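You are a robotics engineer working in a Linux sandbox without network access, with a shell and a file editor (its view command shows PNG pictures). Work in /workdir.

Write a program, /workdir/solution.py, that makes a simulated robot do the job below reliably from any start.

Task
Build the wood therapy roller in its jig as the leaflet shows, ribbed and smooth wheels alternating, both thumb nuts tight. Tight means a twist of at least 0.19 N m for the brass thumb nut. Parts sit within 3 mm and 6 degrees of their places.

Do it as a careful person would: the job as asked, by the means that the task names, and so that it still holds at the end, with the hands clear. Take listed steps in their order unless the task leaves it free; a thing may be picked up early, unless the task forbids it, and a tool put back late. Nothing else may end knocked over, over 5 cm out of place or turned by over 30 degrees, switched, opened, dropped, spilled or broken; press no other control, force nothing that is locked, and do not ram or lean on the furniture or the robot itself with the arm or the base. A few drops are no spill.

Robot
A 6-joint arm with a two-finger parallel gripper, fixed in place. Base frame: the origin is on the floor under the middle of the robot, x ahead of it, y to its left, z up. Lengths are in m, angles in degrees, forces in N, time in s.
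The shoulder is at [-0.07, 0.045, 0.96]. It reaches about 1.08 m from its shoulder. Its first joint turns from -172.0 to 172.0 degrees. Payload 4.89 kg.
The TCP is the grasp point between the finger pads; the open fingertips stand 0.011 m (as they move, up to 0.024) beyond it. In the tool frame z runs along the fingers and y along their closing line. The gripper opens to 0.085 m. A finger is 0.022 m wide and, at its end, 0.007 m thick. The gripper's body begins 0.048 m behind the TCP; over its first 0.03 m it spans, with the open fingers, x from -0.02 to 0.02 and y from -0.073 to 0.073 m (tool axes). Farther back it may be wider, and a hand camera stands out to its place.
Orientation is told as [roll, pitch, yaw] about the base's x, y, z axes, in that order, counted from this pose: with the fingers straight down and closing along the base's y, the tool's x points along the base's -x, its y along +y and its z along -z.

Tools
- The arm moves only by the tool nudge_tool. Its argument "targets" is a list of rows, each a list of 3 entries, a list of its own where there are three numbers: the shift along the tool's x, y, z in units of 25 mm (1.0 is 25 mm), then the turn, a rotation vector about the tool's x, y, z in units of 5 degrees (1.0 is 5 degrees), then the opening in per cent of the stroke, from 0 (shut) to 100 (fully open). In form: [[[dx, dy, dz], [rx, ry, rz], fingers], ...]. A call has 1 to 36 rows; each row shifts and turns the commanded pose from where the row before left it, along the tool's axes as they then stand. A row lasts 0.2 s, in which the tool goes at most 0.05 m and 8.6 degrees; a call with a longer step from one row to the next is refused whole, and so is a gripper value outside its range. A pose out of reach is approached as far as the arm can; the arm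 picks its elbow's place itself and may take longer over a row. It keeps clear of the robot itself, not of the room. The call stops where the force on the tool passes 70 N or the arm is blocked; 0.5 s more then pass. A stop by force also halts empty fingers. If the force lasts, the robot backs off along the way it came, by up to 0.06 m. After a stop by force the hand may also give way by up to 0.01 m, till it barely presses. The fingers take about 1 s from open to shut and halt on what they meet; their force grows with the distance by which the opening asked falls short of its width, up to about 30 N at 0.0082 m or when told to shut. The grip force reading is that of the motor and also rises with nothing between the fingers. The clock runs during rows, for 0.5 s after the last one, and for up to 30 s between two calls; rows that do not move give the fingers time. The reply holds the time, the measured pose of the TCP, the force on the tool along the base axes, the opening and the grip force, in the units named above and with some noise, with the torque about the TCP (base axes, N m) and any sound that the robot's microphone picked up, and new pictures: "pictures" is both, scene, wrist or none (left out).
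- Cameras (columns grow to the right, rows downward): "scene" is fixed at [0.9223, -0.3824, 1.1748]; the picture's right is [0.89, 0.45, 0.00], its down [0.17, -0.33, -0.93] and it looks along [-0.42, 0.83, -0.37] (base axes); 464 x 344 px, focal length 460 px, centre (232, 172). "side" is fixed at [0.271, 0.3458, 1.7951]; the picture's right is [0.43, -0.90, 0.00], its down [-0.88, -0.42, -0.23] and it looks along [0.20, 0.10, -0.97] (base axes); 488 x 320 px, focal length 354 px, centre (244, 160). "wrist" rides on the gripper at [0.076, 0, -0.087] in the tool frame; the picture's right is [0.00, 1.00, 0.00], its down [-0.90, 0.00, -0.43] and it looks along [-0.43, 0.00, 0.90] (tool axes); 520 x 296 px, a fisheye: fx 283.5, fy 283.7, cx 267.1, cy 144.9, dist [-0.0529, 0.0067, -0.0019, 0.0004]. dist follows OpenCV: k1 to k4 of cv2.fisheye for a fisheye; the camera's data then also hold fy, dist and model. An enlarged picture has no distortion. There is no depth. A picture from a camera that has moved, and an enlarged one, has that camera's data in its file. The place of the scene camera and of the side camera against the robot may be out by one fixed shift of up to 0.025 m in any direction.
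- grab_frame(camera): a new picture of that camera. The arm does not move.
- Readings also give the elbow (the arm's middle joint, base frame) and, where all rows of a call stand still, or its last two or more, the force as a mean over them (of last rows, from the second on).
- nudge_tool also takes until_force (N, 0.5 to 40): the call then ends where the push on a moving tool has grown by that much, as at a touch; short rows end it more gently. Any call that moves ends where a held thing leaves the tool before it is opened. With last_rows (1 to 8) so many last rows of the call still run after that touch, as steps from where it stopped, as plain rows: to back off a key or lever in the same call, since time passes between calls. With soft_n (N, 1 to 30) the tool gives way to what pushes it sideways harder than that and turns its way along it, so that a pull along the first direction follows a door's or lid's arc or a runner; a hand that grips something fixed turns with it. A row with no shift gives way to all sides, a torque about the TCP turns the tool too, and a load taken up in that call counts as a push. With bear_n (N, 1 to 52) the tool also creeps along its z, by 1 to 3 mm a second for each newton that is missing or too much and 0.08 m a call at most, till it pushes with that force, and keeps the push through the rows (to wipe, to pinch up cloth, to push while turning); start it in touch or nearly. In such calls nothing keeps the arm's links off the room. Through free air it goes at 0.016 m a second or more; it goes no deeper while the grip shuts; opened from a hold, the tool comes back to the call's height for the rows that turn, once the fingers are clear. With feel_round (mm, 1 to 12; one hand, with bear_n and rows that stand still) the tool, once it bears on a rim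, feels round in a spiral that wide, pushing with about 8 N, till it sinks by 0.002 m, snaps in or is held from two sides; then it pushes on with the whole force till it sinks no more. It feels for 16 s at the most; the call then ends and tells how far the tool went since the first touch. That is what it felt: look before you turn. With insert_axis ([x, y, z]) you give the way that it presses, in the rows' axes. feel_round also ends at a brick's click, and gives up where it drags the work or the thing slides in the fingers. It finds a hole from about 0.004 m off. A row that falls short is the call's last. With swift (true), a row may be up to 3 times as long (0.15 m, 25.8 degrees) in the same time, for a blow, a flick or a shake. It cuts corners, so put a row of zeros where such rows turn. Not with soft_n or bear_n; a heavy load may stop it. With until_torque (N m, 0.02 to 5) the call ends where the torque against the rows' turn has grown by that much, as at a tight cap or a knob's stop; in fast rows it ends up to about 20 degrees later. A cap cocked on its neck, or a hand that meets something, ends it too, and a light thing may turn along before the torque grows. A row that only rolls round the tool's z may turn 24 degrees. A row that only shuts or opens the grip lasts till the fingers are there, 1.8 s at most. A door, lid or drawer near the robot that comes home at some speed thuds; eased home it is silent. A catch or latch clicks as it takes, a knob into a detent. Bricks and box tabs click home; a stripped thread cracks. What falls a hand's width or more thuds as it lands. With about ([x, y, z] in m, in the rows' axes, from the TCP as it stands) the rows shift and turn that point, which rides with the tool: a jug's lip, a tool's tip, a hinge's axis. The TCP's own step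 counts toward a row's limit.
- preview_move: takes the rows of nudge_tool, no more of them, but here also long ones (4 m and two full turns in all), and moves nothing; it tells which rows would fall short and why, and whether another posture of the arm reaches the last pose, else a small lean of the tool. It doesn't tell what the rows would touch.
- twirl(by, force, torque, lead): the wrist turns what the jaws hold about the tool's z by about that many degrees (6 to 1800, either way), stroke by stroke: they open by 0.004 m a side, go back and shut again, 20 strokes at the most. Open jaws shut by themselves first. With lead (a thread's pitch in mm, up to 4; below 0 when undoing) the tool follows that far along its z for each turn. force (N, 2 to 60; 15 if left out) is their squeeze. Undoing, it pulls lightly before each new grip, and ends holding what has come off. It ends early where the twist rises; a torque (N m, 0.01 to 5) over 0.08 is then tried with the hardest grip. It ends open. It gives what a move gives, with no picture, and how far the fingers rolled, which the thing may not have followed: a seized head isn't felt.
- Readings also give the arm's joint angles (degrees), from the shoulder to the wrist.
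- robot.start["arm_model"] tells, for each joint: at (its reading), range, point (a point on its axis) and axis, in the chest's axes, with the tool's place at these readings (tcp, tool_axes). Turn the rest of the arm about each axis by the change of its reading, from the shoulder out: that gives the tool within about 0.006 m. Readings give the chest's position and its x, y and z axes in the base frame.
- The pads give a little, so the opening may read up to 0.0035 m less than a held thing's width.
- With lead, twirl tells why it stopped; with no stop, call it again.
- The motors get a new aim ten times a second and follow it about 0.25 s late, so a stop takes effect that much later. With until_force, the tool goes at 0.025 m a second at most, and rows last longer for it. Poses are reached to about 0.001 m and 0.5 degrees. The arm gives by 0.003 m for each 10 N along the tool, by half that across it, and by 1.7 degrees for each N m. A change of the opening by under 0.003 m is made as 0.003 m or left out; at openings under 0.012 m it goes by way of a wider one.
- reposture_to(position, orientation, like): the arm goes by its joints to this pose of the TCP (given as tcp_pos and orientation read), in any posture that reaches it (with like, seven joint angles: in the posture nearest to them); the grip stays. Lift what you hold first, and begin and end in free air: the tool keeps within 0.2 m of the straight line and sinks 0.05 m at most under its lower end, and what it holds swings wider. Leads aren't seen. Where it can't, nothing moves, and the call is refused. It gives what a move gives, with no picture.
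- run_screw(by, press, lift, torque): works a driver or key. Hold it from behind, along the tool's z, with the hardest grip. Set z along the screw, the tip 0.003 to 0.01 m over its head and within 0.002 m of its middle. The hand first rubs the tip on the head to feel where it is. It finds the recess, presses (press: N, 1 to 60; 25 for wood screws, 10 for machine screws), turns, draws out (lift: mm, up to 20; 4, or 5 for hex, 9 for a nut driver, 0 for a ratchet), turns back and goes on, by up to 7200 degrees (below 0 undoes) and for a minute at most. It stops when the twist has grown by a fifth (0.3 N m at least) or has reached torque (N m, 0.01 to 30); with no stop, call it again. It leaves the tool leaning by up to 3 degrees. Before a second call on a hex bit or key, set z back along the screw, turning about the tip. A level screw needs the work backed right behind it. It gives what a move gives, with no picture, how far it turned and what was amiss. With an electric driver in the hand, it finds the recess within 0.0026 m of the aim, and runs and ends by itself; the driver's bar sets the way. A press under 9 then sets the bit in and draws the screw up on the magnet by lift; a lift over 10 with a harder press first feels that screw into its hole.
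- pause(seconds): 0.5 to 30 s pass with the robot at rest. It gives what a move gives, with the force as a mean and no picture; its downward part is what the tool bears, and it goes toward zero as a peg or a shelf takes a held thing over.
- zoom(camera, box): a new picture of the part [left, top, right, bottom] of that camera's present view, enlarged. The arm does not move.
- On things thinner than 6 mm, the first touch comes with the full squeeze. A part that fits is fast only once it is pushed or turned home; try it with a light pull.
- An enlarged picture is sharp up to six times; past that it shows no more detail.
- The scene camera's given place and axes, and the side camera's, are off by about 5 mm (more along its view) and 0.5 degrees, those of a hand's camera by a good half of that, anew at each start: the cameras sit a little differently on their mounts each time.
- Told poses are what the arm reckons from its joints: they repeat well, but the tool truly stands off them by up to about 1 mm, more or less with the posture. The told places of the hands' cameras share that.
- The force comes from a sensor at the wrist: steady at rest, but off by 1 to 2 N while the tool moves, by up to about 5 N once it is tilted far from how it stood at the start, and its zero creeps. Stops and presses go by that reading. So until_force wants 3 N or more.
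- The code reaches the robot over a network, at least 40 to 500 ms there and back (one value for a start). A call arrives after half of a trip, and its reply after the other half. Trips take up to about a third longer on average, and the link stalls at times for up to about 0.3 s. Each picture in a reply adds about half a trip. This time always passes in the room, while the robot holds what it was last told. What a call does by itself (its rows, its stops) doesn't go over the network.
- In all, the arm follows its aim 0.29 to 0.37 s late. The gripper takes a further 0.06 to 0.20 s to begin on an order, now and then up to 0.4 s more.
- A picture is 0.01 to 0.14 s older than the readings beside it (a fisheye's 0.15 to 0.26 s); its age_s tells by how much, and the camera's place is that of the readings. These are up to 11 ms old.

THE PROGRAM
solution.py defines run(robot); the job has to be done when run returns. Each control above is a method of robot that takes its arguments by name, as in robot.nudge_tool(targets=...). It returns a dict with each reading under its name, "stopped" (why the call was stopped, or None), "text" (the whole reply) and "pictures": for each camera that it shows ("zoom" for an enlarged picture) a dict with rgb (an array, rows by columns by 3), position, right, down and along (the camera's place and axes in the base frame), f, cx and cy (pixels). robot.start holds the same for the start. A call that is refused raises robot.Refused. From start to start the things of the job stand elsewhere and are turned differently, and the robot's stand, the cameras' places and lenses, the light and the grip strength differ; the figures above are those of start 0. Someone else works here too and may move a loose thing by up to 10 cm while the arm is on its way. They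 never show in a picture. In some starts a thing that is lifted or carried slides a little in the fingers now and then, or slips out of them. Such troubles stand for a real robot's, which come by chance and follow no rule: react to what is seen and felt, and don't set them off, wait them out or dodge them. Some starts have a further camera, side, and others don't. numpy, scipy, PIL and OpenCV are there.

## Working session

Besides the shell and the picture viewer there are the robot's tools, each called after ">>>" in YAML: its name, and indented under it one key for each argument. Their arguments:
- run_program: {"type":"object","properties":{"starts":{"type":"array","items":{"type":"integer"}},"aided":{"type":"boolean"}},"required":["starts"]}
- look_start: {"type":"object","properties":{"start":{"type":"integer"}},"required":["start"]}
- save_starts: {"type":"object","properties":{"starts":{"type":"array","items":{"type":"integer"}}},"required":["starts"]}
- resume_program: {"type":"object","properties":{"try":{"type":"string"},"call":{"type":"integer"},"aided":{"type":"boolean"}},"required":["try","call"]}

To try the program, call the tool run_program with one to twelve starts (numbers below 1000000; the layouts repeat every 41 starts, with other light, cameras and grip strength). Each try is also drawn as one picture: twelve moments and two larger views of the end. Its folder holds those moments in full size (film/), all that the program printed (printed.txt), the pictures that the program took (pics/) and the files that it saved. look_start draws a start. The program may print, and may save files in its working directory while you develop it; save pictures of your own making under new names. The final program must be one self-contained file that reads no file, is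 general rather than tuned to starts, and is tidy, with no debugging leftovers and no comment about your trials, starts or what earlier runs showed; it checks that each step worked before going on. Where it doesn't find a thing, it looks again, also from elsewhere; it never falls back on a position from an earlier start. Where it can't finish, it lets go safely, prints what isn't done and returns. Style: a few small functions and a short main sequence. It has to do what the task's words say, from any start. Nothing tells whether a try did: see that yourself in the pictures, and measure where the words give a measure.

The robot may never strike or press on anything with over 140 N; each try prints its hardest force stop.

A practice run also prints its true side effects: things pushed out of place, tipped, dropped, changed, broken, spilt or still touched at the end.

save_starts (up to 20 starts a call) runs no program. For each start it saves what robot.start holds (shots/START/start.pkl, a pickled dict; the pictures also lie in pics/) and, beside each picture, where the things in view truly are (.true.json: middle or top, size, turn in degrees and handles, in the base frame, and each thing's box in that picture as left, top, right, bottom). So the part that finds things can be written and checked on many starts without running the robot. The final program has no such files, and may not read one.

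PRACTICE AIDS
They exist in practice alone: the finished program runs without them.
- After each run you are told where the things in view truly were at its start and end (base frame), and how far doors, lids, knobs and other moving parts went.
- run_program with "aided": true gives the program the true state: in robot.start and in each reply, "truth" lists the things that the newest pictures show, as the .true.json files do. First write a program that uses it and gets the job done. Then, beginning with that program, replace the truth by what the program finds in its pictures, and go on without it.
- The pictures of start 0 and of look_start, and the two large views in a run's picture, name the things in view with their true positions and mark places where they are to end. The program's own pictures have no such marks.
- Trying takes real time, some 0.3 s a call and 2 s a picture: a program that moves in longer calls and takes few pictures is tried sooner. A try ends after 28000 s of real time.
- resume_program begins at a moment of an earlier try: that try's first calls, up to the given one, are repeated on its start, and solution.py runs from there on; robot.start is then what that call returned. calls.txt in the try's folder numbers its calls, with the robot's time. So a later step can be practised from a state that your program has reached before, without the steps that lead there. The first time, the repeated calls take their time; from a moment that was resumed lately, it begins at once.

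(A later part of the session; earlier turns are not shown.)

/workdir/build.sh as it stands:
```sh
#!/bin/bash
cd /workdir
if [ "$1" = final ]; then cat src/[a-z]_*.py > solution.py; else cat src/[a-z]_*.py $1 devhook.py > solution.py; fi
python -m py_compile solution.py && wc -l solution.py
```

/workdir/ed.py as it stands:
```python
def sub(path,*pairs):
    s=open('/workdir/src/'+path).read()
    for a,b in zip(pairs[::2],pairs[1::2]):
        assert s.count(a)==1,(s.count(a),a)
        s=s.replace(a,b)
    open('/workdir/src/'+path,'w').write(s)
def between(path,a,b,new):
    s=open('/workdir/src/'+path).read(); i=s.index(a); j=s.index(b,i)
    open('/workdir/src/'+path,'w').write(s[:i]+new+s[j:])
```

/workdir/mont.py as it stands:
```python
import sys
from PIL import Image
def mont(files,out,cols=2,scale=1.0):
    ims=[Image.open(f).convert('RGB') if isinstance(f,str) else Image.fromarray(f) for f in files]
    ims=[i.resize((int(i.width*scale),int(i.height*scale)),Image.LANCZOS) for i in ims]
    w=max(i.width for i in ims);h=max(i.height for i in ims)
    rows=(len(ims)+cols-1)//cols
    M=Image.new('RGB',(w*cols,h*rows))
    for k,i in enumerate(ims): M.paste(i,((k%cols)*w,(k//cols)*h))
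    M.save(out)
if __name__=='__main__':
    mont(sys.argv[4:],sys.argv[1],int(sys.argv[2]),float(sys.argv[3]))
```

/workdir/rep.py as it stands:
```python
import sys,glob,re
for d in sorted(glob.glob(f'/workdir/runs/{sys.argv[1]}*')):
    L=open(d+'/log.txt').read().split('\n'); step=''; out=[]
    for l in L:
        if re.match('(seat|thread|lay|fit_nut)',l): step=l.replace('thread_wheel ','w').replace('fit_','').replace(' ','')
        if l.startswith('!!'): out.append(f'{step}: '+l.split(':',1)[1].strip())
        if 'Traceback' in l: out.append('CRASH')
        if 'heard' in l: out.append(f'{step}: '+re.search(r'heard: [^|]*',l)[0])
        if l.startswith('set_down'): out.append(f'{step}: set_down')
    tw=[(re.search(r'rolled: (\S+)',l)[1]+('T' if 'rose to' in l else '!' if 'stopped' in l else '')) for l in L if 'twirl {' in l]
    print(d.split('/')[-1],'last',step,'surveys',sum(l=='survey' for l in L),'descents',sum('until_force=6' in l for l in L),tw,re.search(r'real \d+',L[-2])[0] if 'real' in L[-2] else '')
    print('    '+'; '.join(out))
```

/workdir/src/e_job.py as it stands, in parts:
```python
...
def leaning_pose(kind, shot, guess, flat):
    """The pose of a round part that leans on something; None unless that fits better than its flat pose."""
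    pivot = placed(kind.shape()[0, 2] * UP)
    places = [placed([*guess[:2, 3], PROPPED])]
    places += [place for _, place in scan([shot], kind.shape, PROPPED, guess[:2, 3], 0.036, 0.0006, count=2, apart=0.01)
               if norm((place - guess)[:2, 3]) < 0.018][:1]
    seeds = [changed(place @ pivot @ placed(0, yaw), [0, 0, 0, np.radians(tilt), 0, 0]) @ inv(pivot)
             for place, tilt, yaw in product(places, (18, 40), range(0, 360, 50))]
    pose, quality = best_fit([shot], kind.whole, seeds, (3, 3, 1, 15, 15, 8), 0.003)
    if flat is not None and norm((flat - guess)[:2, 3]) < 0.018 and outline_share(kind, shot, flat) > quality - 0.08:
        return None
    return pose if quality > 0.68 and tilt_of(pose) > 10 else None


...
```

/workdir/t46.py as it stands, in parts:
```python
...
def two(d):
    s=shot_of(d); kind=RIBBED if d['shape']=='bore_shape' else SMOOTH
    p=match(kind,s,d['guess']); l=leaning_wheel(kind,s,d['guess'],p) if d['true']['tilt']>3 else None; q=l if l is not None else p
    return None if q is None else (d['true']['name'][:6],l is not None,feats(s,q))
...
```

```bash
cd /workdir && cat dev.py && cat explib.py && ls runs keep && df -h /workdir | tail -1
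```

```text
import glob,pickle,time,cv2,json
exec(''.join(open(f).read() for f in sorted(glob.glob('/workdir/src/[a-z]_*.py'))))
from mont import mont
np.set_printoptions(precision=2,suppress=True,linewidth=170)
def old(s,mounting=np.zeros(6),width=0.085):
    T=np.eye(4);T[:3,3],T[:3,:3]=s['pose']; return Shot(s,mounting,T,width)
def load(run): return pickle.load(open(f'/workdir/runs/{run}/shots.pkl','rb'))
class Run:
    def __init__(s,name):
        s.dir=glob.glob(f'/workdir/runs/{name}')[0]; s.meta,s.fits=pickle.load(open(s.dir+'/meta.pkl','rb'))
    def shot(s,n):
        m=s.meta[n]; f=[p for p in sorted(glob.glob(s.dir+'/pics/*.png')) if '/000_' not in p][sorted(s.meta).index(n)]
        return Shot(dict(m,rgb=cv2.imread(f)[...,::-1].copy()),m['mounting'],m['tool'],m['width'])
def draw(shot,shape=None,pose=None):
    im=shot.lens['rgb'].copy(); 
    cs,_=cv2.findContours(shot.free.astype(np.uint8),cv2.RETR_LIST,cv2.CHAIN_APPROX_SIMPLE); cv2.drawContours(im,cs,-1,(255,255,0),1)
    if shape:
        r=shape(carry(np.linalg.inv(pose),shot.pose[:3,3]))
        for q in shot.project(carry(pose,r[:,:3])): cv2.circle(im,(int(round(q[0]*16)),int(round(q[1]*16))),14,(0,255,0),-1,cv2.LINE_AA,4)
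    return im

class Final:
    """a run of the final build, with the mounting of a dev twin"""
    def __init__(s,name,twin=None):
        s.dir=f'/workdir/keep/{name}'
        c=[l.split() for l in open(s.dir+'/calls.txt')]
        n=[int(l[0]) for l in c if l[0].isdigit() and l[-1] in('zoom','grab_frame')]
        s.files=dict(zip(n,[p for p in sorted(glob.glob(s.dir+'/pics/*.png')) if '/000_' not in p]))
        meta,s.fits=pickle.load(open(f'/workdir/keep/{twin}/meta.pkl','rb'))
        m=meta[max(meta)]; s.mounting=m['mounting']; s.eye=inv(m['tool'])@camera_pose(m)
        s.fish=[m for m in meta.values() if 'dist' in m][0]
    def shot(s,n,width=0.085):
        j=json.load(open(s.files[n][:-4]+'.json')); j={k:np.array(v) if isinstance(v,list) else v for k,v in j.items()}
        j['rgb']=cv2.imread(s.files[n])[...,::-1].copy()
        return Shot(j,s.mounting,camera_pose(j)@inv(s.eye),width)
if __name__=='__main__':
    import sys
    R=Run(sys.argv[1]); ims=[]
    for n in map(int,sys.argv[4:]):
        F=[f for f in R.fits if n in f['n']]
        ims.append(draw(R.shot(n),globals()[F[-1]['shape']],F[-1]['pose']) if F else draw(R.shot(n)))
    mont(ims,'tmp/a.png',int(sys.argv[2]),float(sys.argv[3]))
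import numpy as np, pickle, time
from scipy.spatial.transform import Rotation as Rot
DOWN=np.diag([-1.,1.,-1.])
def pose(r):
    return np.array(r['tcp_pos'],float), Rot.from_euler('xyz',r['orientation'],degrees=True).as_matrix()@DOWN
def ori(yaw,tilt=0):
    return Rot.from_euler('z',yaw,degrees=True).as_matrix()@Rot.from_euler('y',-tilt,degrees=True).as_matrix()@DOWN
class A:
    def __init__(s,robot):
        s.robot=robot; s.r=robot.start; s.g=100.; s.shots=[]; s.cmd=pose(s.r)
    def rows(s,p,R,step=0.04,turn=8,frm=None):
        p0,R0=frm or s.cmd
        rv=Rot.from_matrix(R0.T@R).as_rotvec()
        n=int(max(1,np.ceil(np.linalg.norm(p-p0)/step),np.ceil(np.degrees(np.linalg.norm(rv))/turn)))
        out=[];Rc=R0
        for i in range(n):
            out.append([(Rc.T@(p-p0)/n/0.025).tolist(),(np.degrees(rv)/n/5).tolist(),s.g])
            Rc=Rc@Rot.from_rotvec(rv/n).as_matrix()
        return out
    def call(s,rows,**k):
        s.r=s.robot.nudge_tool(targets=rows,**k); return s.r
    def go(s,p,R,step=0.04,turn=8,hold=1,**k):
        p=np.array(p,float)
        rows=s.rows(p,R,step,turn)+[[[0,0,0],[0,0,0],s.g]]*hold
        for i in range(0,len(rows),36):
            s.call(rows[i:i+36],**k)
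            if s.r['stopped']: break
        q,Q=pose(s.r)
        s.cmd=(q,Q) if s.r['stopped'] or np.linalg.norm(q-p)>0.006 or 'bear_n' in k or 'soft_n' in k else (p,R)
        log('go t=%.1f'%s.r['clock'],p.round(4),'err',((q-p)*1000).round(1),np.degrees(Rot.from_matrix(Q@R.T).as_rotvec()).round(2),s.r['stopped'],s.r['force'],s.r['wrist_torque'],s.r['grip_width'])
    def grip(s,g):
        s.g=g; s.call([[[0,0,0],[0,0,0],g]]); log('grip',g,s.r['grip_width'],s.r['gripper_force'],s.r['force'],s.r['clock'])
    def keep(s,r,tag):
        for k,v in r['pictures'].items():
            s.shots.append(dict(v,tag=tag,cam=k,pose=pose(s.r),truth=r.get('truth')))
    def save(s): pickle.dump(s.shots,open('shots.pkl','wb'))
    def snap(s,tag='',cam='wrist'):
        r=s.robot.grab_frame(camera=cam); s.keep(r,tag); return r
    def zoom(s,box,tag='',cam='wrist'):
        r=s.robot.zoom(camera=cam,box=box); s.keep(r,tag); return r
def thing(r,name): return [t for t in r['truth'] if t['name']==name]
def u(yaw): return np.array([np.cos(np.radians(yaw)),np.sin(np.radians(yaw)),0])
Z=np.array([0,0,1.])

    
def zoom_at(a,X,rad,tag):
    p,R=pose(a.r); c=(np.array(X)-p)@R-[0.076,0,-0.087]
    c=np.array([[0,1,0],[-.902,0,-.431],[-.431,0,.902]])@c
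    t=np.arctan2(np.hypot(c[0],c[1]),c[2]); q=283.5*t*(1-.053*t*t)*c[:2]/np.hypot(c[0],c[1])+[267,145]
    h=283.5*rad/np.linalg.norm(c)
    box=[int(max(0,q[0]-h)),int(max(0,q[1]-h)),int(min(520,q[0]+h)),int(min(296,q[1]+h))]
    return a.zoom(box,tag)
def log(*a):
    with open('log.txt','a') as f: print(*a,file=f)
keep:
026_start1
026_start11
026_start14
026_start17
026_start19
026_start3
026_start6
026_start9
027_start14
027_start17
027_start19
027_start3
027_start6
027_start9
028_start12
028_start3
028_start4
028_start7
029_start7
030_start30
030_start31
030_start32
030_start33
030_start34
030_start35
030_start36
030_start37
030_start38
030_start39
030_start40
031_start33
031_start39
031_start40
032_start32
032_start36
032_start38
032_start40
033_start36
033_start38
033_start40

runs:
002_start0
003_start0
004_start0
005_start0
005_start1
005_start10
005_start12
005_start16
005_start2
005_start3
005_start7
006_start0
007_start0
008_start4
009_start2
009_start5
010_start5
011_start0
011_start10
011_start3
011_start5
012_start0
012_start1
012_start10
012_start2
012_start3
012_start4
012_start5
012_start7
013_start0
013_start1
013_start10
013_start13
013_start3
013_start6
013_start8
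013_start9
014_start13
015_start1
015_start11
015_start12
015_start13
015_start14
015_start15
015_start16
015_start17
015_start18
015_start19
016_start43
016_start44
016_start45
016_start46
016_start47
016_start48
016_start49
016_start50
016_start51
016_start59
017_start45
017_start50
017_start56
017_start60
018_start56
019_start0
019_start1
019_start10
019_start11
019_start2
019_start3
019_start4
019_start5
019_start6
019_start7
019_start8
019_start9
020_start1
020_start12
020_start13
020_start14
020_start17
020_start2
020_start3
020_start4
020_start5
020_start6
020_start7
020_start8
021_start13
021_start14
021_start16
021_start2
021_start3
021_start4
021_start5
021_start6
021_start7
021_start8
022_start4
022_start5
022_start6
022_start8
023_start4
023_start5
023_start7
024_start20
024_start21
024_start22
024_start23
024_start24
024_start25
024_start26
024_start27
024_start28
024_start29
025_start12
025_start4
025_start5
025_start7
026_start1
026_start11
026_start14
026_start17
026_start19
026_start3
026_start6
026_start9
027_start14
027_start17
027_start19
027_start3
027_start6
027_start9
028_start12
028_start3
028_start4
028_start7
029_start7
030_start30
030_start31
030_start32
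030_start33
030_start34
030_start35
030_start36
030_start37
030_start38
030_start39
030_start40
031_start33
031_start39
031_start40
032_start32
032_start36
032_start38
032_start40
033_start36
033_start38
033_start40
/dev/vda        252G  5.8G   76G   8% /
```

```bash
cd /workdir && sed -i 's/leaning_wheel/leaning_pose/g' t46.py t40.py && cat t40.py | head -30 && (time python t46.py) 2>&1 | tail -60
```

```text
from dev import *
from multiprocessing import Pool
D=pickle.load(open('tmp/insp.pkl','rb'))
def shot_of(d):
    m=d['meta']; return Shot(dict(m,rgb=cv2.imread(d['file'].replace('/runs/','/keep/'))[...,::-1].copy()),m['mounting'],m['tool'],m['width'])
def one(d):
    s=shot_of(d); p=d['pose']
    r=best_fit([s],whole_ribbed_shape,[p@placed(0,y) for y in (0,7.5,15)],(1,1,2,1,1,8),0.002)[1]
    m=fit([s],whole_smooth_shape,p,(1,1,2,1,1,0.01),0.002)[1]
    return r,m,ribbing([s],p),paleness([s],p)
if __name__=='__main__':
    D=[d for d in D if d['q']>0.5]
    with Pool(2) as P: R=P.map(one,D)
    pickle.dump(list(zip(D,R)),open('tmp/t40.pkl','wb'))
    G={}
    for d,r in zip(D,R):
        t=d['true']; k=(t['name'][:6]+(' flat' if t['tilt']<3 or t['tilt']>177 else ' lean') if t else 'none',d['shape'])
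        G.setdefault(k,[]).append((*r,d['q']))
    for k,v in sorted(G.items()):
        v=np.array(v); print(k,len(v))
        for j,n in enumerate(('ribq','smoq','ribbing','pale','q')): print('    ',n,np.percentile(v[:,j],[0,2,10,50,90,98,100]).round(3).tolist())
('bar as ribbed', False) 50
     ribq [0.307, 0.34, 0.351, 0.375, 0.445, 0.5, 0.514]
     smoq [0.423, 0.427, 0.509, 0.531, 0.601, 0.628, 0.639]
     ribbing [0.0, 0.0, 0.0, 0.012, 0.023, 0.072, 0.333]
     pale [0.0, 4.476, 4.617, 4.845, 5.074, 5.101, 5.121]
     diff [-0.232, -0.204, -0.189, -0.156, -0.119, -0.016, 0.015]
('ribbed', False) 138
     ribq [0.636, 0.648, 0.784, 0.852, 0.909, 0.935, 0.943]
     smoq [0.531, 0.581, 0.625, 0.698, 0.75, 0.812, 0.823]
     ribbing [0.035, 0.037, 0.141, 0.206, 0.235, 0.29, 0.383]
     pale [4.663, 4.738, 4.814, 4.964, 5.144, 5.205, 5.333]
     diff [0.007, 0.038, 0.081, 0.144, 0.228, 0.249, 0.275]
('ribbed', True) 19
     ribq [0.739, 0.755, 0.82, 0.886, 0.92, 0.92, 0.92]
     smoq [0.542, 0.545, 0.56, 0.604, 0.648, 0.663, 0.667]
     ribbing [0.143, 0.144, 0.151, 0.211, 0.325, 0.447, 0.516]
     pale [4.66, 4.682, 4.726, 4.836, 5.061, 5.158, 5.2]
     diff [0.145, 0.169, 0.226, 0.272, 0.324, 0.353, 0.368]
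('smooth', False) 139
     ribq [0.375, 0.384, 0.409, 0.443, 0.523, 0.61, 0.648]
     smoq [0.615, 0.685, 0.698, 0.74, 0.794, 0.919, 0.99]
     ribbing [0.002, 0.003, 0.003, 0.007, 0.012, 0.017, 0.063]
     pale [3.881, 4.007, 4.112, 4.297, 4.475, 4.573, 4.583]
     diff [-0.433, -0.373, -0.341, -0.291, -0.22, -0.187, -0.155]
('smooth', True) 19
     ribq [0.523, 0.523, 0.523, 0.591, 0.636, 0.665, 0.682]
     smoq [0.76, 0.768, 0.831, 0.896, 0.971, 0.986, 0.99]
     ribbing [0.004, 0.004, 0.005, 0.009, 0.017, 0.021, 0.022]
     pale [3.84, 3.842, 3.877, 3.997, 4.293, 4.402, 4.441]
     diff [-0.4, -0.388, -0.36, -0.322, -0.257, -0.242, -0.238]

real	1m49.589s
user	3m17.116s
sys	0m1.047s
```

```bash
cd /workdir && python - <<'E'
from ed import *
sub('e_job.py','product(places, (18, 40), range(0, 360, 50))','product(places, (20, 45), range(0, 360, 50))','(3, 3, 1, 15, 15, 8), 0.003)','(3, 3, 3, 15, 15, 8), 0.003)')
E
grep -n "20, 45\|3, 3, 3, 15" src/e_job.py; (time python t46.py) 2>&1 | tail -60
```

```text
155:             for place, tilt, yaw in product(places, (20, 45), range(0, 360, 50))]
156:    pose, quality = best_fit([shot], kind.whole, seeds, (3, 3, 3, 15, 15, 8), 0.003)
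('bar as ribbed', False) 50
     ribq [0.307, 0.34, 0.351, 0.375, 0.445, 0.5, 0.514]
     smoq [0.423, 0.427, 0.509, 0.531, 0.601, 0.628, 0.639]
     ribbing [0.0, 0.0, 0.0, 0.012, 0.023, 0.072, 0.333]
     pale [0.0, 4.476, 4.617, 4.845, 5.074, 5.101, 5.121]
     diff [-0.232, -0.204, -0.189, -0.156, -0.119, -0.016, 0.015]
('ribbed', False) 139
     ribq [0.636, 0.648, 0.784, 0.852, 0.909, 0.935, 0.943]
     smoq [0.531, 0.57, 0.625, 0.698, 0.75, 0.812, 0.823]
     ribbing [0.035, 0.037, 0.14, 0.206, 0.235, 0.288, 0.383]
     pale [4.663, 4.738, 4.81, 4.963, 5.143, 5.204, 5.333]
     diff [0.007, 0.039, 0.081, 0.144, 0.228, 0.248, 0.275]
('ribbed', True) 18
     ribq [0.807, 0.811, 0.818, 0.892, 0.912, 0.92, 0.92]
     smoq [0.562, 0.566, 0.573, 0.604, 0.642, 0.663, 0.667]
     ribbing [0.143, 0.144, 0.15, 0.202, 0.373, 0.527, 0.594]
     pale [4.659, 4.681, 4.725, 4.846, 5.065, 5.16, 5.2]
     diff [0.219, 0.221, 0.224, 0.277, 0.32, 0.344, 0.348]
('smooth', False) 139
     ribq [0.375, 0.384, 0.409, 0.443, 0.523, 0.61, 0.648]
     smoq [0.615, 0.685, 0.698, 0.74, 0.794, 0.919, 0.99]
     ribbing [0.002, 0.003, 0.003, 0.007, 0.012, 0.017, 0.063]
     pale [3.881, 4.007, 4.112, 4.297, 4.475, 4.573, 4.583]
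     diff [-0.433, -0.373, -0.341, -0.291, -0.22, -0.187, -0.155]
('smooth', True) 19
     ribq [0.466, 0.482, 0.53, 0.58, 0.627, 0.651, 0.659]
     smoq [0.75, 0.754, 0.835, 0.896, 0.969, 0.982, 0.99]
     ribbing [0.003, 0.003, 0.004, 0.008, 0.016, 0.02, 0.02]
     pale [3.833, 3.842, 3.876, 3.997, 4.293, 4.391, 4.427]
     diff [-0.378, -0.375, -0.367, -0.329, -0.281, -0.252, -0.239]

real	1m49.476s
user	3m17.267s
sys	0m0.830s
```

```bash
cd /workdir && ./build.sh x14.py
```

```text
1230 solution.py
```

>>> run_program:
  starts: [36,32]
  aided: true

```text
start 36: the program ran to its end; ended at 524 s after 246 calls; force stops 0; side effects: none; picture: runs/034_start36/film.png
truly, at the start (base frame, m): roller jig middle [0.631, 0.445, 0.751], turned -118.0 degrees; roller frame middle [0.764, 0.274, 0.805], turned 36.0 degrees; side bar middle [0.802, 0.221, 0.751], turned 36.0 degrees; ribbed pale wheel middle [0.37, 0.624, 0.754], turned -45.0 degrees; smooth dark wheel middle [0.265, 0.624, 0.754], turned -45.0 degrees; ribbed pale wheel middle [0.422, 0.781, 0.754], turned -45.0 degrees; smooth dark wheel middle [0.422, 0.677, 0.754], turned -45.0 degrees; ribbed pale wheel middle [0.37, 0.52, 0.754], turned -45.0 degrees; smooth dark wheel middle [0.567, 0.755, 0.75], turned 172.0 degrees; ribbed pale wheel middle [0.317, 0.572, 0.754], turned -45.0 degrees; smooth dark wheel middle [0.37, 0.729, 0.754], turned -45.0 degrees; ribbed pale wheel middle [0.503, 0.659, 0.754], turned 81.0 degrees; smooth dark wheel middle [0.317, 0.677, 0.754], turned -45.0 degrees; ribbed pale wheel middle [0.474, 0.729, 0.754], turned -45.0 degrees; smooth dark wheel middle [0.422, 0.572, 0.754], turned -45.0 degrees; brass thumb nut middle [0.803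, 0.152, 0.751], turned -54.0 degrees
truly, at the end (base frame, m): roller jig middle [0.631, 0.445, 0.751], turned -118.0 degrees; roller frame middle [0.631, 0.444, 0.816], turned 62.0 degrees; side bar middle [0.802, 0.221, 0.751], turned 36.0 degrees; ribbed pale wheel middle [0.37, 0.624, 0.754], turned -45.0 degrees; smooth dark wheel middle [0.643, 0.468, 0.779], turned -2.0 degrees; ribbed pale wheel middle [0.422, 0.781, 0.754], turned -45.0 degrees; smooth dark wheel middle [0.422, 0.677, 0.754], turned -45.0 degrees; ribbed pale wheel middle [0.618, 0.422, 0.779], turned -87.0 degrees; smooth dark wheel middle [0.567, 0.755, 0.75], turned 172.0 degrees; ribbed pale wheel middle [0.318, 0.572, 0.754], turned -45.0 degrees; smooth dark wheel middle [0.37, 0.729, 0.754], turned -45.0 degrees; ribbed pale wheel middle [0.503, 0.659, 0.754], turned 81.0 degrees; smooth dark wheel middle [0.318, 0.677, 0.754], turned -45.0 degrees; ribbed pale wheel middle [0.474, 0.729, 0.754], turned -45.0 degrees; smooth dark wheel middle [0.422, 0.572, 0.754], turned -45.0 degrees; brass thumb nut middle [0.803, 0.152, 0.751], turned -54.0 degrees
TEST 2 [('smooth', [302, 738, 757], 34), ('ribbed', [256, 692, 757], 29)]

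start 32: the program ran to its end; ended at 1011 s after 568 calls; force stops 0; side effects: none; picture: runs/034_start32/film.png
truly, at the start (base frame, m): roller jig middle [0.64, 0.448, 0.751], turned -124.0 degrees; roller frame middle [0.861, 0.282, 0.805], turned 31.0 degrees; side bar middle [0.894, 0.227, 0.751], turned 31.0 degrees; ribbed pale wheel middle [0.482, 0.593, 0.754], turned -41.0 degrees; smooth dark wheel middle [0.377, 0.586, 0.754], turned -41.0 degrees; ribbed pale wheel middle [0.523, 0.753, 0.754], turned -41.0 degrees; smooth dark wheel middle [0.53, 0.649, 0.754], turned -41.0 degrees; ribbed pale wheel middle [0.489, 0.489, 0.754], turned -41.0 degrees; smooth dark wheel middle [0.65, 0.646, 0.754], turned -122.0 degrees; ribbed pale wheel middle [0.423, 0.545, 0.754], turned 42.0 degrees; smooth dark wheel middle [0.475, 0.697, 0.754], turned -41.0 degrees; ribbed pale wheel middle [0.586, 0.6, 0.754], turned -41.0 degrees; smooth dark wheel middle [0.426, 0.642, 0.754], turned -41.0 degrees; ribbed pale wheel middle [0.576, 0.68, 0.754], turned -43.0 degrees; smooth dark wheel middle [0.538, 0.545, 0.754], turned -41.0 degrees; brass thumb nut middle [0.889, 0.158, 0.751], turned -59.0 degrees
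truly, at the end (base frame, m): roller jig middle [0.64, 0.448, 0.751], turned -124.0 degrees; roller frame middle [0.64, 0.448, 0.816], turned 56.0 degrees; side bar middle [0.894, 0.227, 0.751], turned 31.0 degrees; ribbed pale wheel middle [0.482, 0.593, 0.754], turned -41.0 degrees; smooth dark wheel middle [0.625, 0.426, 0.799], turned 53.0 degrees; ribbed pale wheel middle [0.626, 0.426, 0.779], turned 6.0 degrees; smooth dark wheel middle [0.53, 0.649, 0.754], turned -41.0 degrees; ribbed pale wheel middle [0.63, 0.731, 0.757], turned -8.0 degrees; smooth dark wheel middle [0.65, 0.646, 0.754], turned -122.0 degrees; ribbed pale wheel middle [0.684, 0.513, 0.779], turned 52.0 degrees; smooth dark wheel middle [0.475, 0.697, 0.754], turned -41.0 degrees; ribbed pale wheel middle [0.586, 0.6, 0.754], turned -41.0 degrees; smooth dark wheel middle [0.426, 0.642, 0.754], turned -41.0 degrees; ribbed pale wheel middle [0.576, 0.681, 0.754], turned -43.0 degrees; smooth dark wheel middle [0.654, 0.469, 0.779], turned 25.0 degrees; brass thumb nut middle [0.889, 0.158, 0.751], turned -59.0 degrees
TEST 4 [('smooth', [581, 771, 758], 36), ('ribbed', [629, 731, 757], 29), ('ribbed', [372, 662, 758], 30), ('smooth', [420, 717, 757], 34)]
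```

```bash
cd /workdir && python rep.py 034; for s in 32 36; do grep -n "thread_wheel\|^survey\|FAILED\|candidates\|leaning_pose \[\|set_down" runs/034_start$s/log.txt | cut -c1-170 | tail -50; echo; done; ./build.sh x15.py
```

```text
034_start32 last w11 surveys 11 descents 5 [] real 824
    w02: set_down; w03: set_down; w11: set_down
034_start36 last w02 surveys 8 descents 5 [] real 442
    w01: set_down; w02: set_down
2:survey
12:   candidates [(861, 285)]
40:   candidates [(488, 490), (420, 546), (481, 594), (584, 603), (575, 682)]
41:   candidates [(376, 586), (536, 546), (424, 642), (528, 650), (473, 698), (649, 647)]
151:survey
156:thread_wheel 0 1
157:   candidates [(479, 594), (584, 602), (575, 682), (521, 754)]
190:  fit thread_wheel tips_shape [151] [639.0 449.6 755.4 y56.7 t0.0] q0.78 step [ 0.1 -0.2  0.1] true roller frame d=[-1.   0.6] dz=0.4 yaw56 tilt0
193:thread_wheel 0 2
194:   candidates [(424, 642), (527, 650), (472, 698), (647, 647)]
195:survey
210:   candidates [(424, 644), (528, 651), (473, 699), (647, 648)]
211:survey
226:   candidates [(475, 701), (527, 651), (426, 644), (647, 648), (414, 719), (580, 775)]
231:   leaning_pose [422.8 714.5 745.7 y-150.2 t31.3]
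237:survey
248:set_down
286:  fit thread_wheel tips_shape [287] [638.9 449.0 755.3 y56.6 t0.0] q0.91 step [-0.6 -0.2 -0.1] true roller frame d=[-1.1  1. ] dz=0.3 yaw56 tilt0
289:thread_wheel 0 3
290:   candidates [(481, 594), (586, 602), (575, 682)]
291:survey
306:   candidates [(479, 594), (584, 603), (575, 682)]
307:survey
322:   candidates [(575, 683), (478, 598), (367, 667), (584, 603), (631, 735)]
327:   leaning_pose [374.1 660.1 748.9 y-116.7 t27.3]
333:survey
344:set_down
382:  fit thread_wheel tips_shape [423] [638.9 449.0 755.2 y56.5 t0.0] q0.91 step [ 0. -0. -0.] true roller frame d=[-1.1  1. ] dz=0.2 yaw56 tilt0
385:thread_wheel 1 1
386:   candidates [(425, 642), (528, 650), (473, 698), (649, 647)]
387:survey
402:   candidates [(424, 644), (528, 651), (473, 699), (647, 648)]
403:survey
418:   candidates [(474, 700), (527, 652), (425, 644), (647, 649), (580, 775)]
422:   leaning_pose [576.8 770.3 740.6 y151.0 t35.5]
428:survey
439:set_down
477:  fit thread_wheel tips_shape [568] [639.0 449.0 755.3 y56.6 t0.0] q0.76 step [ 0.1 -0.1  0.1] true roller frame d=[-1.  1.] dz=0.3 yaw56 tilt0

2:survey
12:   candidates [(764, 273)]
52:   candidates [(370, 519), (317, 572), (370, 622), (503, 658), (473, 729), (420, 782)]
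53:   candidates [(264, 622), (420, 570), (317, 675), (420, 675), (368, 728), (563, 750)]
109:survey
114:thread_wheel 0 1
115:   candidates [(317, 570), (370, 622), (503, 658), (473, 728), (420, 780)]
116:survey
127:   candidates [(317, 572), (370, 624), (503, 658), (473, 729), (420, 780)]
128:survey
139:   candidates [(370, 625), (421, 780), (317, 574), (252, 693), (473, 728), (503, 658)]
144:   leaning_pose [259.1 687.8 747.7 y-116.1 t26.5]
150:survey
161:set_down
201:  fit thread_wheel tips_shape [166] [631.0 443.9 755.3 y61.9 t0.0] q0.79 step [ 0.  -0.1 -0.1] true roller frame d=[-0.  -1.1] dz=0.3 yaw62 tilt0
204:thread_wheel 0 2
205:   candidates [(420, 570), (317, 675), (420, 675), (368, 728), (564, 750)]
206:survey
217:   candidates [(420, 572), (317, 675), (420, 676), (370, 728), (563, 750)]
218:survey
229:   candidates [(421, 676), (370, 727), (317, 676), (298, 739), (422, 572), (563, 750)]
234:   leaning_pose [306.0 733.7 743.8 y-146.8 t31.7]
240:survey
251:set_down
289:  fit thread_wheel tips_shape [246] [630.5 443.3 755.3 y62.0 t0.0] q0.89 step [-0.7  0.2 -0. ] true roller frame d=[-0.5 -0.7] dz=0.3 yaw62 tilt0

1222 solution.py
```

>>> run_program:
  starts: [36,38]
  aided: true

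```text
start 36: the program ran to its end; ended at 710 s after 388 calls; force stops 0; side effects: none; picture: runs/035_start36/film.png
truly, at the start (base frame, m): roller jig middle [0.631, 0.445, 0.751], turned -118.0 degrees; roller frame middle [0.764, 0.274, 0.805], turned 36.0 degrees; side bar middle [0.802, 0.221, 0.751], turned 36.0 degrees; ribbed pale wheel middle [0.37, 0.624, 0.754], turned -45.0 degrees; smooth dark wheel middle [0.265, 0.624, 0.754], turned -45.0 degrees; ribbed pale wheel middle [0.422, 0.781, 0.754], turned -45.0 degrees; smooth dark wheel middle [0.422, 0.677, 0.754], turned -45.0 degrees; ribbed pale wheel middle [0.37, 0.52, 0.754], turned -45.0 degrees; smooth dark wheel middle [0.567, 0.755, 0.75], turned 172.0 degrees; ribbed pale wheel middle [0.317, 0.572, 0.754], turned -45.0 degrees; smooth dark wheel middle [0.37, 0.729, 0.754], turned -45.0 degrees; ribbed pale wheel middle [0.503, 0.659, 0.754], turned 81.0 degrees; smooth dark wheel middle [0.317, 0.677, 0.754], turned -45.0 degrees; ribbed pale wheel middle [0.474, 0.729, 0.754], turned -45.0 degrees; smooth dark wheel middle [0.422, 0.572, 0.754], turned -45.0 degrees; brass thumb nut middle [0.803, 0.152, 0.751], turned -54.0 degrees
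truly, at the end (base frame, m): roller jig middle [0.631, 0.445, 0.751], turned -118.0 degrees; roller frame middle [0.632, 0.445, 0.816], turned 62.0 degrees; side bar middle [0.802, 0.221, 0.751], turned 36.0 degrees; ribbed pale wheel middle [0.37, 0.624, 0.754], turned -45.0 degrees; smooth dark wheel middle [0.265, 0.624, 0.754], turned -45.0 degrees; ribbed pale wheel middle [0.422, 0.781, 0.754], turned -45.0 degrees; smooth dark wheel middle [0.422, 0.677, 0.754], turned -45.0 degrees; ribbed pale wheel middle [0.37, 0.52, 0.754], turned -45.0 degrees; smooth dark wheel middle [0.567, 0.755, 0.75], turned 172.0 degrees; ribbed pale wheel middle [0.317, 0.572, 0.754], turned -45.0 degrees; smooth dark wheel middle [0.37, 0.729, 0.754], turned -45.0 degrees; ribbed pale wheel middle [0.503, 0.659, 0.754], turned 81.0 degrees; smooth dark wheel middle [0.317, 0.677, 0.754], turned -45.0 degrees; ribbed pale wheel middle [0.474, 0.729, 0.754], turned -45.0 degrees; smooth dark wheel middle [0.422, 0.572, 0.754], turned -45.0 degrees; brass thumb nut middle [0.646, 0.187, 0.75], turned -142.0 degrees
TEST -7 held, call 140
TEST 3 held, call 201
TEST failed the thumb nut has been moved

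start 38: the program ran to its end; ended at 545 s after 286 calls; force stops 0; side effects: none; picture: runs/035_start38/film.png
truly, at the start (base frame, m): roller jig middle [0.509, 0.482, 0.751], turned 52.0 degrees; roller frame middle [0.695, 0.36, 0.805], turned 27.0 degrees; side bar middle [0.725, 0.303, 0.751], turned 27.0 degrees; ribbed pale wheel middle [0.334, 0.66, 0.754], turned -45.0 degrees; smooth dark wheel middle [0.23, 0.66, 0.754], turned -45.0 degrees; ribbed pale wheel middle [0.386, 0.817, 0.754], turned -45.0 degrees; smooth dark wheel middle [0.387, 0.712, 0.754], turned -45.0 degrees; ribbed pale wheel middle [0.334, 0.555, 0.754], turned -45.0 degrees; smooth dark wheel middle [0.489, 0.829, 0.75], turned -45.0 degrees; ribbed pale wheel middle [0.295, 0.607, 0.754], turned -30.0 degrees; smooth dark wheel middle [0.334, 0.765, 0.754], turned -45.0 degrees; ribbed pale wheel middle [0.439, 0.66, 0.754], turned -45.0 degrees; smooth dark wheel middle [0.282, 0.712, 0.754], turned -45.0 degrees; ribbed pale wheel middle [0.452, 0.765, 0.754], turned 68.0 degrees; smooth dark wheel middle [0.387, 0.608, 0.754], turned -45.0 degrees; brass thumb nut middle [0.716, 0.235, 0.751], turned -63.0 degrees
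truly, at the end (base frame, m): roller jig middle [0.509, 0.482, 0.751], turned 52.0 degrees; roller frame middle [0.51, 0.482, 0.816], turned -129.0 degrees; side bar middle [0.725, 0.303, 0.751], turned 27.0 degrees; ribbed pale wheel middle [0.334, 0.66, 0.754], turned -45.0 degrees; smooth dark wheel middle [0.23, 0.66, 0.754], turned -45.0 degrees; ribbed pale wheel middle [0.386, 0.817, 0.754], turned -45.0 degrees; smooth dark wheel middle [0.387, 0.712, 0.754], turned -45.0 degrees; ribbed pale wheel middle [0.334, 0.555, 0.754], turned -45.0 degrees; smooth dark wheel middle [0.489, 0.829, 0.75], turned -45.0 degrees; ribbed pale wheel middle [0.295, 0.607, 0.754], turned -30.0 degrees; smooth dark wheel middle [0.334, 0.765, 0.754], turned -45.0 degrees; ribbed pale wheel middle [0.439, 0.66, 0.754], turned -45.0 degrees; smooth dark wheel middle [0.282, 0.712, 0.754], turned -45.0 degrees; ribbed pale wheel middle [0.452, 0.765, 0.754], turned 68.0 degrees; smooth dark wheel middle [0.387, 0.608, 0.754], turned -45.0 degrees; brass thumb nut middle [0.616, 0.387, 0.752], turned 82.0 degrees
TEST -9 held, call 149
TEST failed no thumb nut is to be seen
```

```bash
cd /workdir && python rep.py 035; for s in 36 38; do echo == $s; grep -n "TEST\|^survey\|FAILED\|candidates\|leaning_pose\|set_down\|fit match\|fit round_pose\|fit look" runs/035_start$s/log.txt | cut -c1-230 | tail -70; echo; done; mkdir -p keep; for d in runs/034* runs/035*; do cp -al $d keep/; done
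```

```text
035_start36 last seat_frame surveys 21 descents 2 [] real 527
    seat_frame: set_down; seat_frame: set_down
035_start38 last seat_frame surveys 12 descents 1 [] real 399
    seat_frame: set_down
== 36
182:set_down
189:  fit match nut_shape [191] [753.1 268.5 744.7 y21.2 t0.0] q0.84 step [-3.3  0.1  0.7] true brass thumb nut d=[-0.9 -0.5] dz=0.7 yaw-159 tilt0
190:  fit match nut_shape [191] [753.3 268.6 744.0 y0.0 t0.0] q0.81 step [ 0.2 -0.2  0. ] true brass thumb nut d=[-0.7 -0.4] dz=0.0 yaw-159 tilt0
192:   leaning_pose None
195:  fit round_pose nut_shape [191] [753.3 268.5 744.0 y21.2 t0.0] q0.85 step [ 0.2 -0.   0. ] true brass thumb nut d=[-0.7 -0.5] dz=0.0 yaw-159 tilt0
198:  fit match nut_shape [194] [753.8 268.8 743.3 y21.2 t0.0] q0.78 step [ 0.6  0.  -0.8] true brass thumb nut d=[-0.2 -0.2] dz=-0.7 yaw-159 tilt0
199:  fit match nut_shape [194] [754.0 268.9 742.8 y-0.0 t0.0] q0.78 step [ 0.7  0.8 -1.2] true brass thumb nut d=[ 0.  -0.1] dz=-1.2 yaw-159 tilt0
200:  fit look_again nut_shape [191, 194] [753.3 268.6 744.1 y21.2 t0.0] q0.84 step [0.  0.  0.1] true brass thumb nut d=[-0.7 -0.4] dz=0.1 yaw-159 tilt0
211:TEST placed 0.0069899840746259516
212:survey
217:   candidates [(642, 185)]
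219:  fit match nut_shape [215] [642.5 184.4 742.0 y0.0 t0.0] q0.94 step [ 0.5 -0.6 -1. ] true brass thumb nut d=[-3.5 -2.6] dz=5.0 yaw-142 tilt27
220:  fit match nut_shape [215] [642.5 184.4 742.1 y0.0 t0.0] q0.94 step [ 0.5  0.2 -0.9] true brass thumb nut d=[-3.5 -2.6] dz=5.1 yaw-142 tilt27
222:   leaning_pose None
225:  fit round_pose nut_shape [215] [642.9 184.5 740.0 y0.0 t0.0] q0.94 step [0.4 0.1 0. ] true brass thumb nut d=[-3.1 -2.5] dz=3.0 yaw-142 tilt27
228:  fit match nut_shape [218] [639.6 183.7 747.1 y0.0 t0.0] q0.69 step [-3.3 -0.9  7.1] true brass thumb nut d=[-6.4 -3.3] dz=10.1 yaw-142 tilt27
229:  fit match nut_shape [218] [639.5 183.6 747.5 y0.0 t0.0] q0.69 step [-3.4 -1.3  7.5] true brass thumb nut d=[-6.5 -3.4] dz=10.5 yaw-142 tilt27
235:survey
243:   candidates [(642, 185)]
245:  fit match nut_shape [236] [642.6 184.4 741.8 y0.0 t0.0] q0.90 step [ 0.6 -0.6 -1.2] true brass thumb nut d=[-3.4 -2.6] dz=4.8 yaw-142 tilt27
246:  fit match nut_shape [236] [642.6 184.4 741.9 y0.0 t0.0] q0.90 step [ 0.2  0.2 -1.1] true brass thumb nut d=[-3.4 -2.6] dz=4.9 yaw-142 tilt27
248:   leaning_pose None
251:  fit round_pose nut_shape [236] [643.0 184.5 740.0 y0.0 t0.0] q0.89 step [0.4 0.1 0. ] true brass thumb nut d=[-3.  -2.5] dz=3.0 yaw-142 tilt27
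254:  fit match nut_shape [239] [639.1 183.6 748.0 y0.0 t0.0] q0.70 step [-3.9 -0.9  8. ] true brass thumb nut d=[-6.9 -3.4] dz=11.0 yaw-142 tilt27
255:  fit match nut_shape [239] [639.1 183.6 748.1 y0.0 t0.0] q0.70 step [-3.9 -1.4  8.1] true brass thumb nut d=[-6.9 -3.4] dz=11.1 yaw-142 tilt27
261:survey
269:   candidates [(642, 184), (867, 199)]
271:  fit match nut_shape [257] [642.3 184.3 742.5 y0.0 t0.0] q0.91 step [ 0.3  0.3 -0.5] true brass thumb nut d=[-3.7 -2.7] dz=5.5 yaw-142 tilt27
272:  fit match nut_shape [257] [642.3 184.3 742.5 y0.0 t0.0] q0.90 step [ 0.3 -0.1 -0.5] true brass thumb nut d=[-3.7 -2.7] dz=5.5 yaw-142 tilt27
274:   leaning_pose None
277:  fit round_pose nut_shape [257] [642.8 184.5 740.0 y0.0 t0.0] q0.93 step [0.5 0.2 0. ] true brass thumb nut d=[-3.2 -2.5] dz=3.0 yaw-142 tilt27
278:survey
285:  fit match nut_shape [268] [639.5 183.7 747.8 y0.0 t0.0] q0.75 step [-3.3 -0.8  7.8] true brass thumb nut d=[-6.5 -3.3] dz=10.8 yaw-142 tilt27
286:  fit match nut_shape [268] [639.6 183.7 747.6 y0.0 t0.0] q0.74 step [-3.6 -1.2  7.6] true brass thumb nut d=[-6.4 -3.3] dz=10.6 yaw-142 tilt27
292:survey
300:   candidates [(642, 185), (867, 200)]
302:  fit match nut_shape [286] [642.4 184.6 741.9 y0.0 t0.0] q0.93 step [ 0.4 -0.4 -1.1] true brass thumb nut d=[-3.6 -2.4] dz=4.9 yaw-142 tilt27
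303:  fit match nut_shape [286] [642.4 184.6 741.9 y-0.0 t0.0] q0.93 step [ 0.4  0.4 -1.1] true brass thumb nut d=[-3.6 -2.4] dz=4.9 yaw-142 tilt27
305:   leaning_pose None
308:  fit round_pose nut_shape [286] [642.8 184.7 740.0 y-0.0 t0.0] q0.90 step [0.4 0.2 0. ] true brass thumb nut d=[-3.2 -2.3] dz=3.0 yaw-142 tilt27
309:survey
316:  fit match nut_shape [297] [639.8 183.8 747.0 y-0.0 t0.0] q0.68 step [-3. -1.  7.] true brass thumb nut d=[-6.2 -3.2] dz=10.0 yaw-142 tilt27
317:  fit match nut_shape [297] [640.3 183.9 746.1 y0.0 t0.0] q0.64 step [-3.3 -0.8  6.1] true brass thumb nut d=[-5.7 -3.1] dz=9.1 yaw-142 tilt27
323:survey
331:   candidates [(642, 185), (867, 199)]
333:  fit match nut_shape [315] [642.7 184.7 741.7 y-0.0 t0.0] q0.93 step [ 0.7 -0.3 -1.3] true brass thumb nut d=[-3.3 -2.3] dz=4.7 yaw-142 tilt27
334:  fit match nut_shape [315] [642.7 184.7 741.9 y-0.0 t0.0] q0.93 step [ 0.3  0.1 -1.1] true brass thumb nut d=[-3.3 -2.3] dz=4.9 yaw-142 tilt27
336:   leaning_pose None
339:  fit round_pose nut_shape [315] [643.1 184.8 740.0 y-0.0 t0.0] q0.91 step [0.4 0.1 0. ] true brass thumb nut d=[-2.9 -2.2] dz=3.0 yaw-142 tilt27
340:survey
347:  fit match nut_shape [326] [640.1 183.9 746.0 y-0.0 t0.0] q0.64 step [-2.9 -1.   6. ] true brass thumb nut d=[-5.9 -3.1] dz=9.0 yaw-142 tilt27
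348:  fit match nut_shape [326] [640.1 183.9 746.0 y-0.0 t0.0] q0.66 step [-2.6 -1.   6. ] true brass thumb nut d=[-5.9 -3.1] dz=9.0 yaw-142 tilt27
354:survey
362:   candidates [(642, 184), (867, 199)]
364:  fit match nut_shape [344] [642.6 184.5 742.1 y-0.0 t0.0] q0.91 step [ 0.6  0.5 -0.9] true brass thumb nut d=[-3.4 -2.5] dz=5.1 yaw-142 tilt27
365:  fit match nut_shape [344] [642.6 184.5 742.0 y-0.0 t0.0] q0.91 step [ 0.2  0.1 -1. ] true brass thumb nut d=[-3.4 -2.5] dz=5.0 yaw-142 tilt27
367:   leaning_pose None
370:  fit round_pose nut_shape [344] [643.0 184.7 740.0 y-0.0 t0.0] q0.88 step [0.4 0.2 0. ] true brass thumb nut d=[-3.  -2.3] dz=3.0 yaw-142 tilt27
371:survey
378:  fit match nut_shape [355] [640.1 184.0 745.9 y0.0 t0.0] q0.65 step [-2.9 -0.7  5.9] true brass thumb nut d=[-5.9 -3. ] dz=8.9 yaw-142 tilt27
379:  fit match nut_shape [355] [640.2 184.0 745.8 y0.0 t0.0] q0.64 step [-3.3 -0.7  5.8] true brass thumb nut d=[-5.8 -3. ] dz=8.8 yaw-142 tilt27
385:survey
393:   candidates [(642, 185), (867, 199)]
395:  fit match nut_shape [373] [642.4 184.5 742.1 y-0.0 t0.0] q0.89 step [ 0.4 -0.5 -0.9] true brass thumb nut d=[-3.6 -2.5] dz=5.1 yaw-142 tilt27
396:  fit match nut_shape [373] [642.4 184.5 742.1 y0.0 t0.0] q0.89 step [ 0.4  0.3 -0.9] true brass thumb nut d=[-3.6 -2.5] dz=5.1 yaw-142 tilt27
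398:   leaning_pose None
401:  fit round_pose nut_shape [373] [642.8 184.7 740.0 y-0.0 t0.0] q0.90 step [0.4 0.2 0. ] true brass thumb nut d=[-3.2 -2.3] dz=3.0 yaw-142 tilt27
402:survey
409:  fit match nut_shape [384] [639.4 183.7 747.7 y-0.0 t0.0] q0.65 step [-3.4 -1.   7.7] true brass thumb nut d=[-6.6 -3.3] dz=10.7 yaw-142 tilt27
410:  fit match nut_shape [384] [639.7 183.8 747.1 y0.0 t0.0] q0.65 step [-3.1 -1.2  7.1] true brass thumb nut d=[-6.3 -3.2] dz=10.1 yaw-142 tilt27

== 38
2:survey
12:   candidates [(696, 360), (742, 384)]
14:  fit match frame_shape [16] [695.6 360.2 744.0 y27.6 t0.1] q0.64 step [-0.1  0.2  1.3] true roller frame d=[0.6 0.2] dz=-0.0 yaw27 tilt0
15:  fit match frame_shape [16] [695.6 360.2 744.1 y-152.4 t0.1] q0.55 step [ 0.1 -0.1  1.4] true roller frame d=[0.6 0.2] dz=0.1 yaw27 tilt0
18:  fit match frame_shape [19] [695.6 360.3 744.1 y27.5 t0.1] q0.68 step [0.1 0.  0.1] true roller frame d=[0.6 0.3] dz=0.1 yaw27 tilt0
19:  fit match frame_shape [19] [695.6 360.3 744.1 y-152.5 t0.1] q0.57 step [-0.1 -0.   0.1] true roller frame d=[0.6 0.3] dz=0.1 yaw27 tilt0
20:  fit look_again frame_shape [16, 19] [695.6 360.3 744.1 y27.5 t0.1] q0.66 step [0.1 0.  0.1] true roller frame d=[0.6 0.3] dz=0.1 yaw27 tilt0
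40:survey
45:   candidates [(716, 235), (786, 272)]
47:  fit match nut_shape [46] [716.8 234.7 740.8 y-0.0 t0.0] q1.00 step [ 0.8 -0.3 -2.2] true brass thumb nut d=[ 0.8 -0.3] dz=-3.2 yaw-63 tilt0
48:  fit match nut_shape [46] [716.8 234.7 740.8 y-0.0 t0.0] q1.00 step [ 0.8 -0.3 -2.2] true brass thumb nut d=[ 0.8 -0.3] dz=-3.2 yaw-63 tilt0
51:  fit round_pose nut_shape [46] [716.2 234.5 744.0 y-0.0 t0.0] q0.93 step [-0.7 -0.2 -0. ] true brass thumb nut d=[ 0.2 -0.5] dz=-0.0 yaw-63 tilt0
54:  fit match nut_shape [49] [717.0 233.7 741.8 y-0.0 t0.0] q0.94 step [ 0.8 -0.7 -2.1] true brass thumb nut d=[ 1.  -1.3] dz=-2.2 yaw-63 tilt0
55:  fit match nut_shape [49] [716.9 233.8 741.9 y0.0 t0.0] q0.94 step [ 1.2 -0.3 -2.1] true brass thumb nut d=[ 0.9 -1.2] dz=-2.1 yaw-63 tilt0
56:  fit look_again nut_shape [46, 49] [716.1 234.4 743.9 y0.0 t0.0] q0.89 step [-0.  -0.1 -0. ] true brass thumb nut d=[ 0.1 -0.6] dz=-0.1 yaw-63 tilt0
67:TEST placed -0.00941189223525246
68:survey
73:   candidates [(787, 271), (771, 820)]
75:  fit match nut_shape [84] [772.3 821.1 742.7 y0.0 t0.0] q0.31 step [ 1.3  1.1 -0.3] true smooth dark wheel d=[283.3  -7.9] dz=2.7 yaw-45 tilt0
76:  fit match nut_shape [84] [777.9 796.5 744.3 y0.0 t0.0] q0.49 step [-1.5 -0.7  1.3] true smooth dark wheel d=[288.9 -32.5] dz=4.3 yaw-45 tilt0
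77:   leaning_pose None
80:survey
89:   candidates [(788, 271)]
90:survey
99:   candidates [(590, 304), (787, 271)]
101:  fit match nut_shape [118] [590.0 303.7 743.4 y0.0 t0.0] q0.41 step [-0.5 -0.5  0.4] true brass thumb nut d=[4.  2.7] dz=6.4 yaw-20 tilt45
102:  fit match nut_shape [118] [586.4 302.1 745.6 y-0.0 t0.0] q0.50 step [-0.4 -0.   2.6] true brass thumb nut d=[0.4 1.1] dz=8.6 yaw-20 tilt45
103:   leaning_pose [580.5 298.4 754.2 y112.9 t47.0]
105:survey
116:set_down
123:  fit match nut_shape [139] [695.8 361.1 744.1 y29.5 t0.0] q0.11 step [0.7 0.6 0.1] true brass thumb nut d=[4.8 4.1] dz=0.1 yaw4 tilt0
124:  fit match nut_shape [139] [691.9 357.4 739.4 y0.0 t0.0] q1.00 step [ 1.2  0.8 -4.6] true brass thumb nut d=[0.9 0.4] dz=-4.6 yaw4 tilt0
126:   leaning_pose None
129:  fit round_pose nut_shape [139] [691.2 357.1 744.0 y0.0 t0.0] q0.99 step [-0.7 -0.3 -0. ] true brass thumb nut d=[0.2 0.1] dz=-0.0 yaw4 tilt0
132:  fit match nut_shape [142] [692.7 357.6 741.2 y0.0 t0.0] q0.91 step [ 1.5  0.5 -2.8] true brass thumb nut d=[1.7 0.6] dz=-2.8 yaw4 tilt0
133:  fit match nut_shape [142] [692.8 357.6 741.2 y0.0 t0.0] q0.91 step [ 1.1  0.5 -2.8] true brass thumb nut d=[1.8 0.6] dz=-2.8 yaw4 tilt0
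134:  fit look_again nut_shape [139, 142] [691.3 357.0 744.0 y0.0 t0.0] q0.90 step [ 0.1 -0.1  0.1] true brass thumb nut d=[ 0.3 -0. ] dz=0.0 yaw4 tilt0
145:TEST placed 0.0023179668624268993
146:survey
151:   candidates [(787, 271)]
152:survey
161:   candidates [(787, 271)]
162:survey
171:   candidates [(612, 396), (788, 271), (771, 821)]
173:  fit match nut_shape [195] [611.9 396.2 743.5 y0.0 t0.0] q0.25 step [ 0.1 -0.1  0.5] true brass thumb nut d=[-4.1  9.2] dz=9.5 yaw82 tilt54
174:  fit match nut_shape [195] [614.1 387.4 744.0 y0.0 t0.0] q0.47 step [-0.4 -0.2  1. ] true brass thumb nut d=[-1.9  0.4] dz=10.0 yaw82 tilt54
175:   leaning_pose None
179:  fit match nut_shape [212] [770.7 820.5 742.6 y0.0 t0.0] q0.33 step [-0.3 -0.5 -0.4] true smooth dark wheel d=[281.7  -8.5] dz=2.6 yaw-45 tilt0
180:  fit match nut_shape [212] [779.2 797.9 742.7 y0.0 t0.0] q0.45 step [ 0.6  0.5 -0.3] true smooth dark wheel d=[290.2 -31.1] dz=2.7 yaw-45 tilt0
181:   leaning_pose None
184:survey
193:   candidates [(612, 395), (788, 271)]
195:  fit match nut_shape [230] [611.7 395.6 740.3 y0.0 t0.0] q0.28 step [-0.1  0.2 -2.7] true brass thumb nut d=[-4.3  8.6] dz=6.3 yaw82 tilt54
196:  fit match nut_shape [230] [614.2 387.5 744.1 y0.0 t0.0] q0.54 step [-0.3  0.2  1.1] true brass thumb nut d=[-1.8  0.5] dz=10.1 yaw82 tilt54
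197:   leaning_pose None
200:survey
209:   candidates [(612, 396), (787, 271), (794, 810)]
211:  fit match nut_shape [248] [611.3 396.2 742.1 y0.0 t0.0] q0.28 step [-0.5 -0.2 -0.9] true brass thumb nut d=[-4.7  9.2] dz=8.1 yaw82 tilt54
212:  fit match nut_shape [248] [614.2 387.4 743.4 y-0.0 t0.0] q0.49 step [ 0.  -0.1  0.4] true brass thumb nut d=[-1.8  0.4] dz=9.4 yaw82 tilt54
213:   leaning_pose None
217:  fit match nut_shape [266] [793.9 810.8 743.1 y0.0 t0.0] q0.17 step [-0.1  0.8  0.1] true smooth dark wheel d=[304.9 -18.2] dz=3.1 yaw-45 tilt0
218:  fit match nut_shape [266] [775.5 809.1 743.5 y-0.0 t0.0] q0.56 step [-0.1 -0.5  0.5] true smooth dark wheel d=[286.5 -19.9] dz=3.5 yaw-45 tilt0
219:   leaning_pose None
222:survey
```

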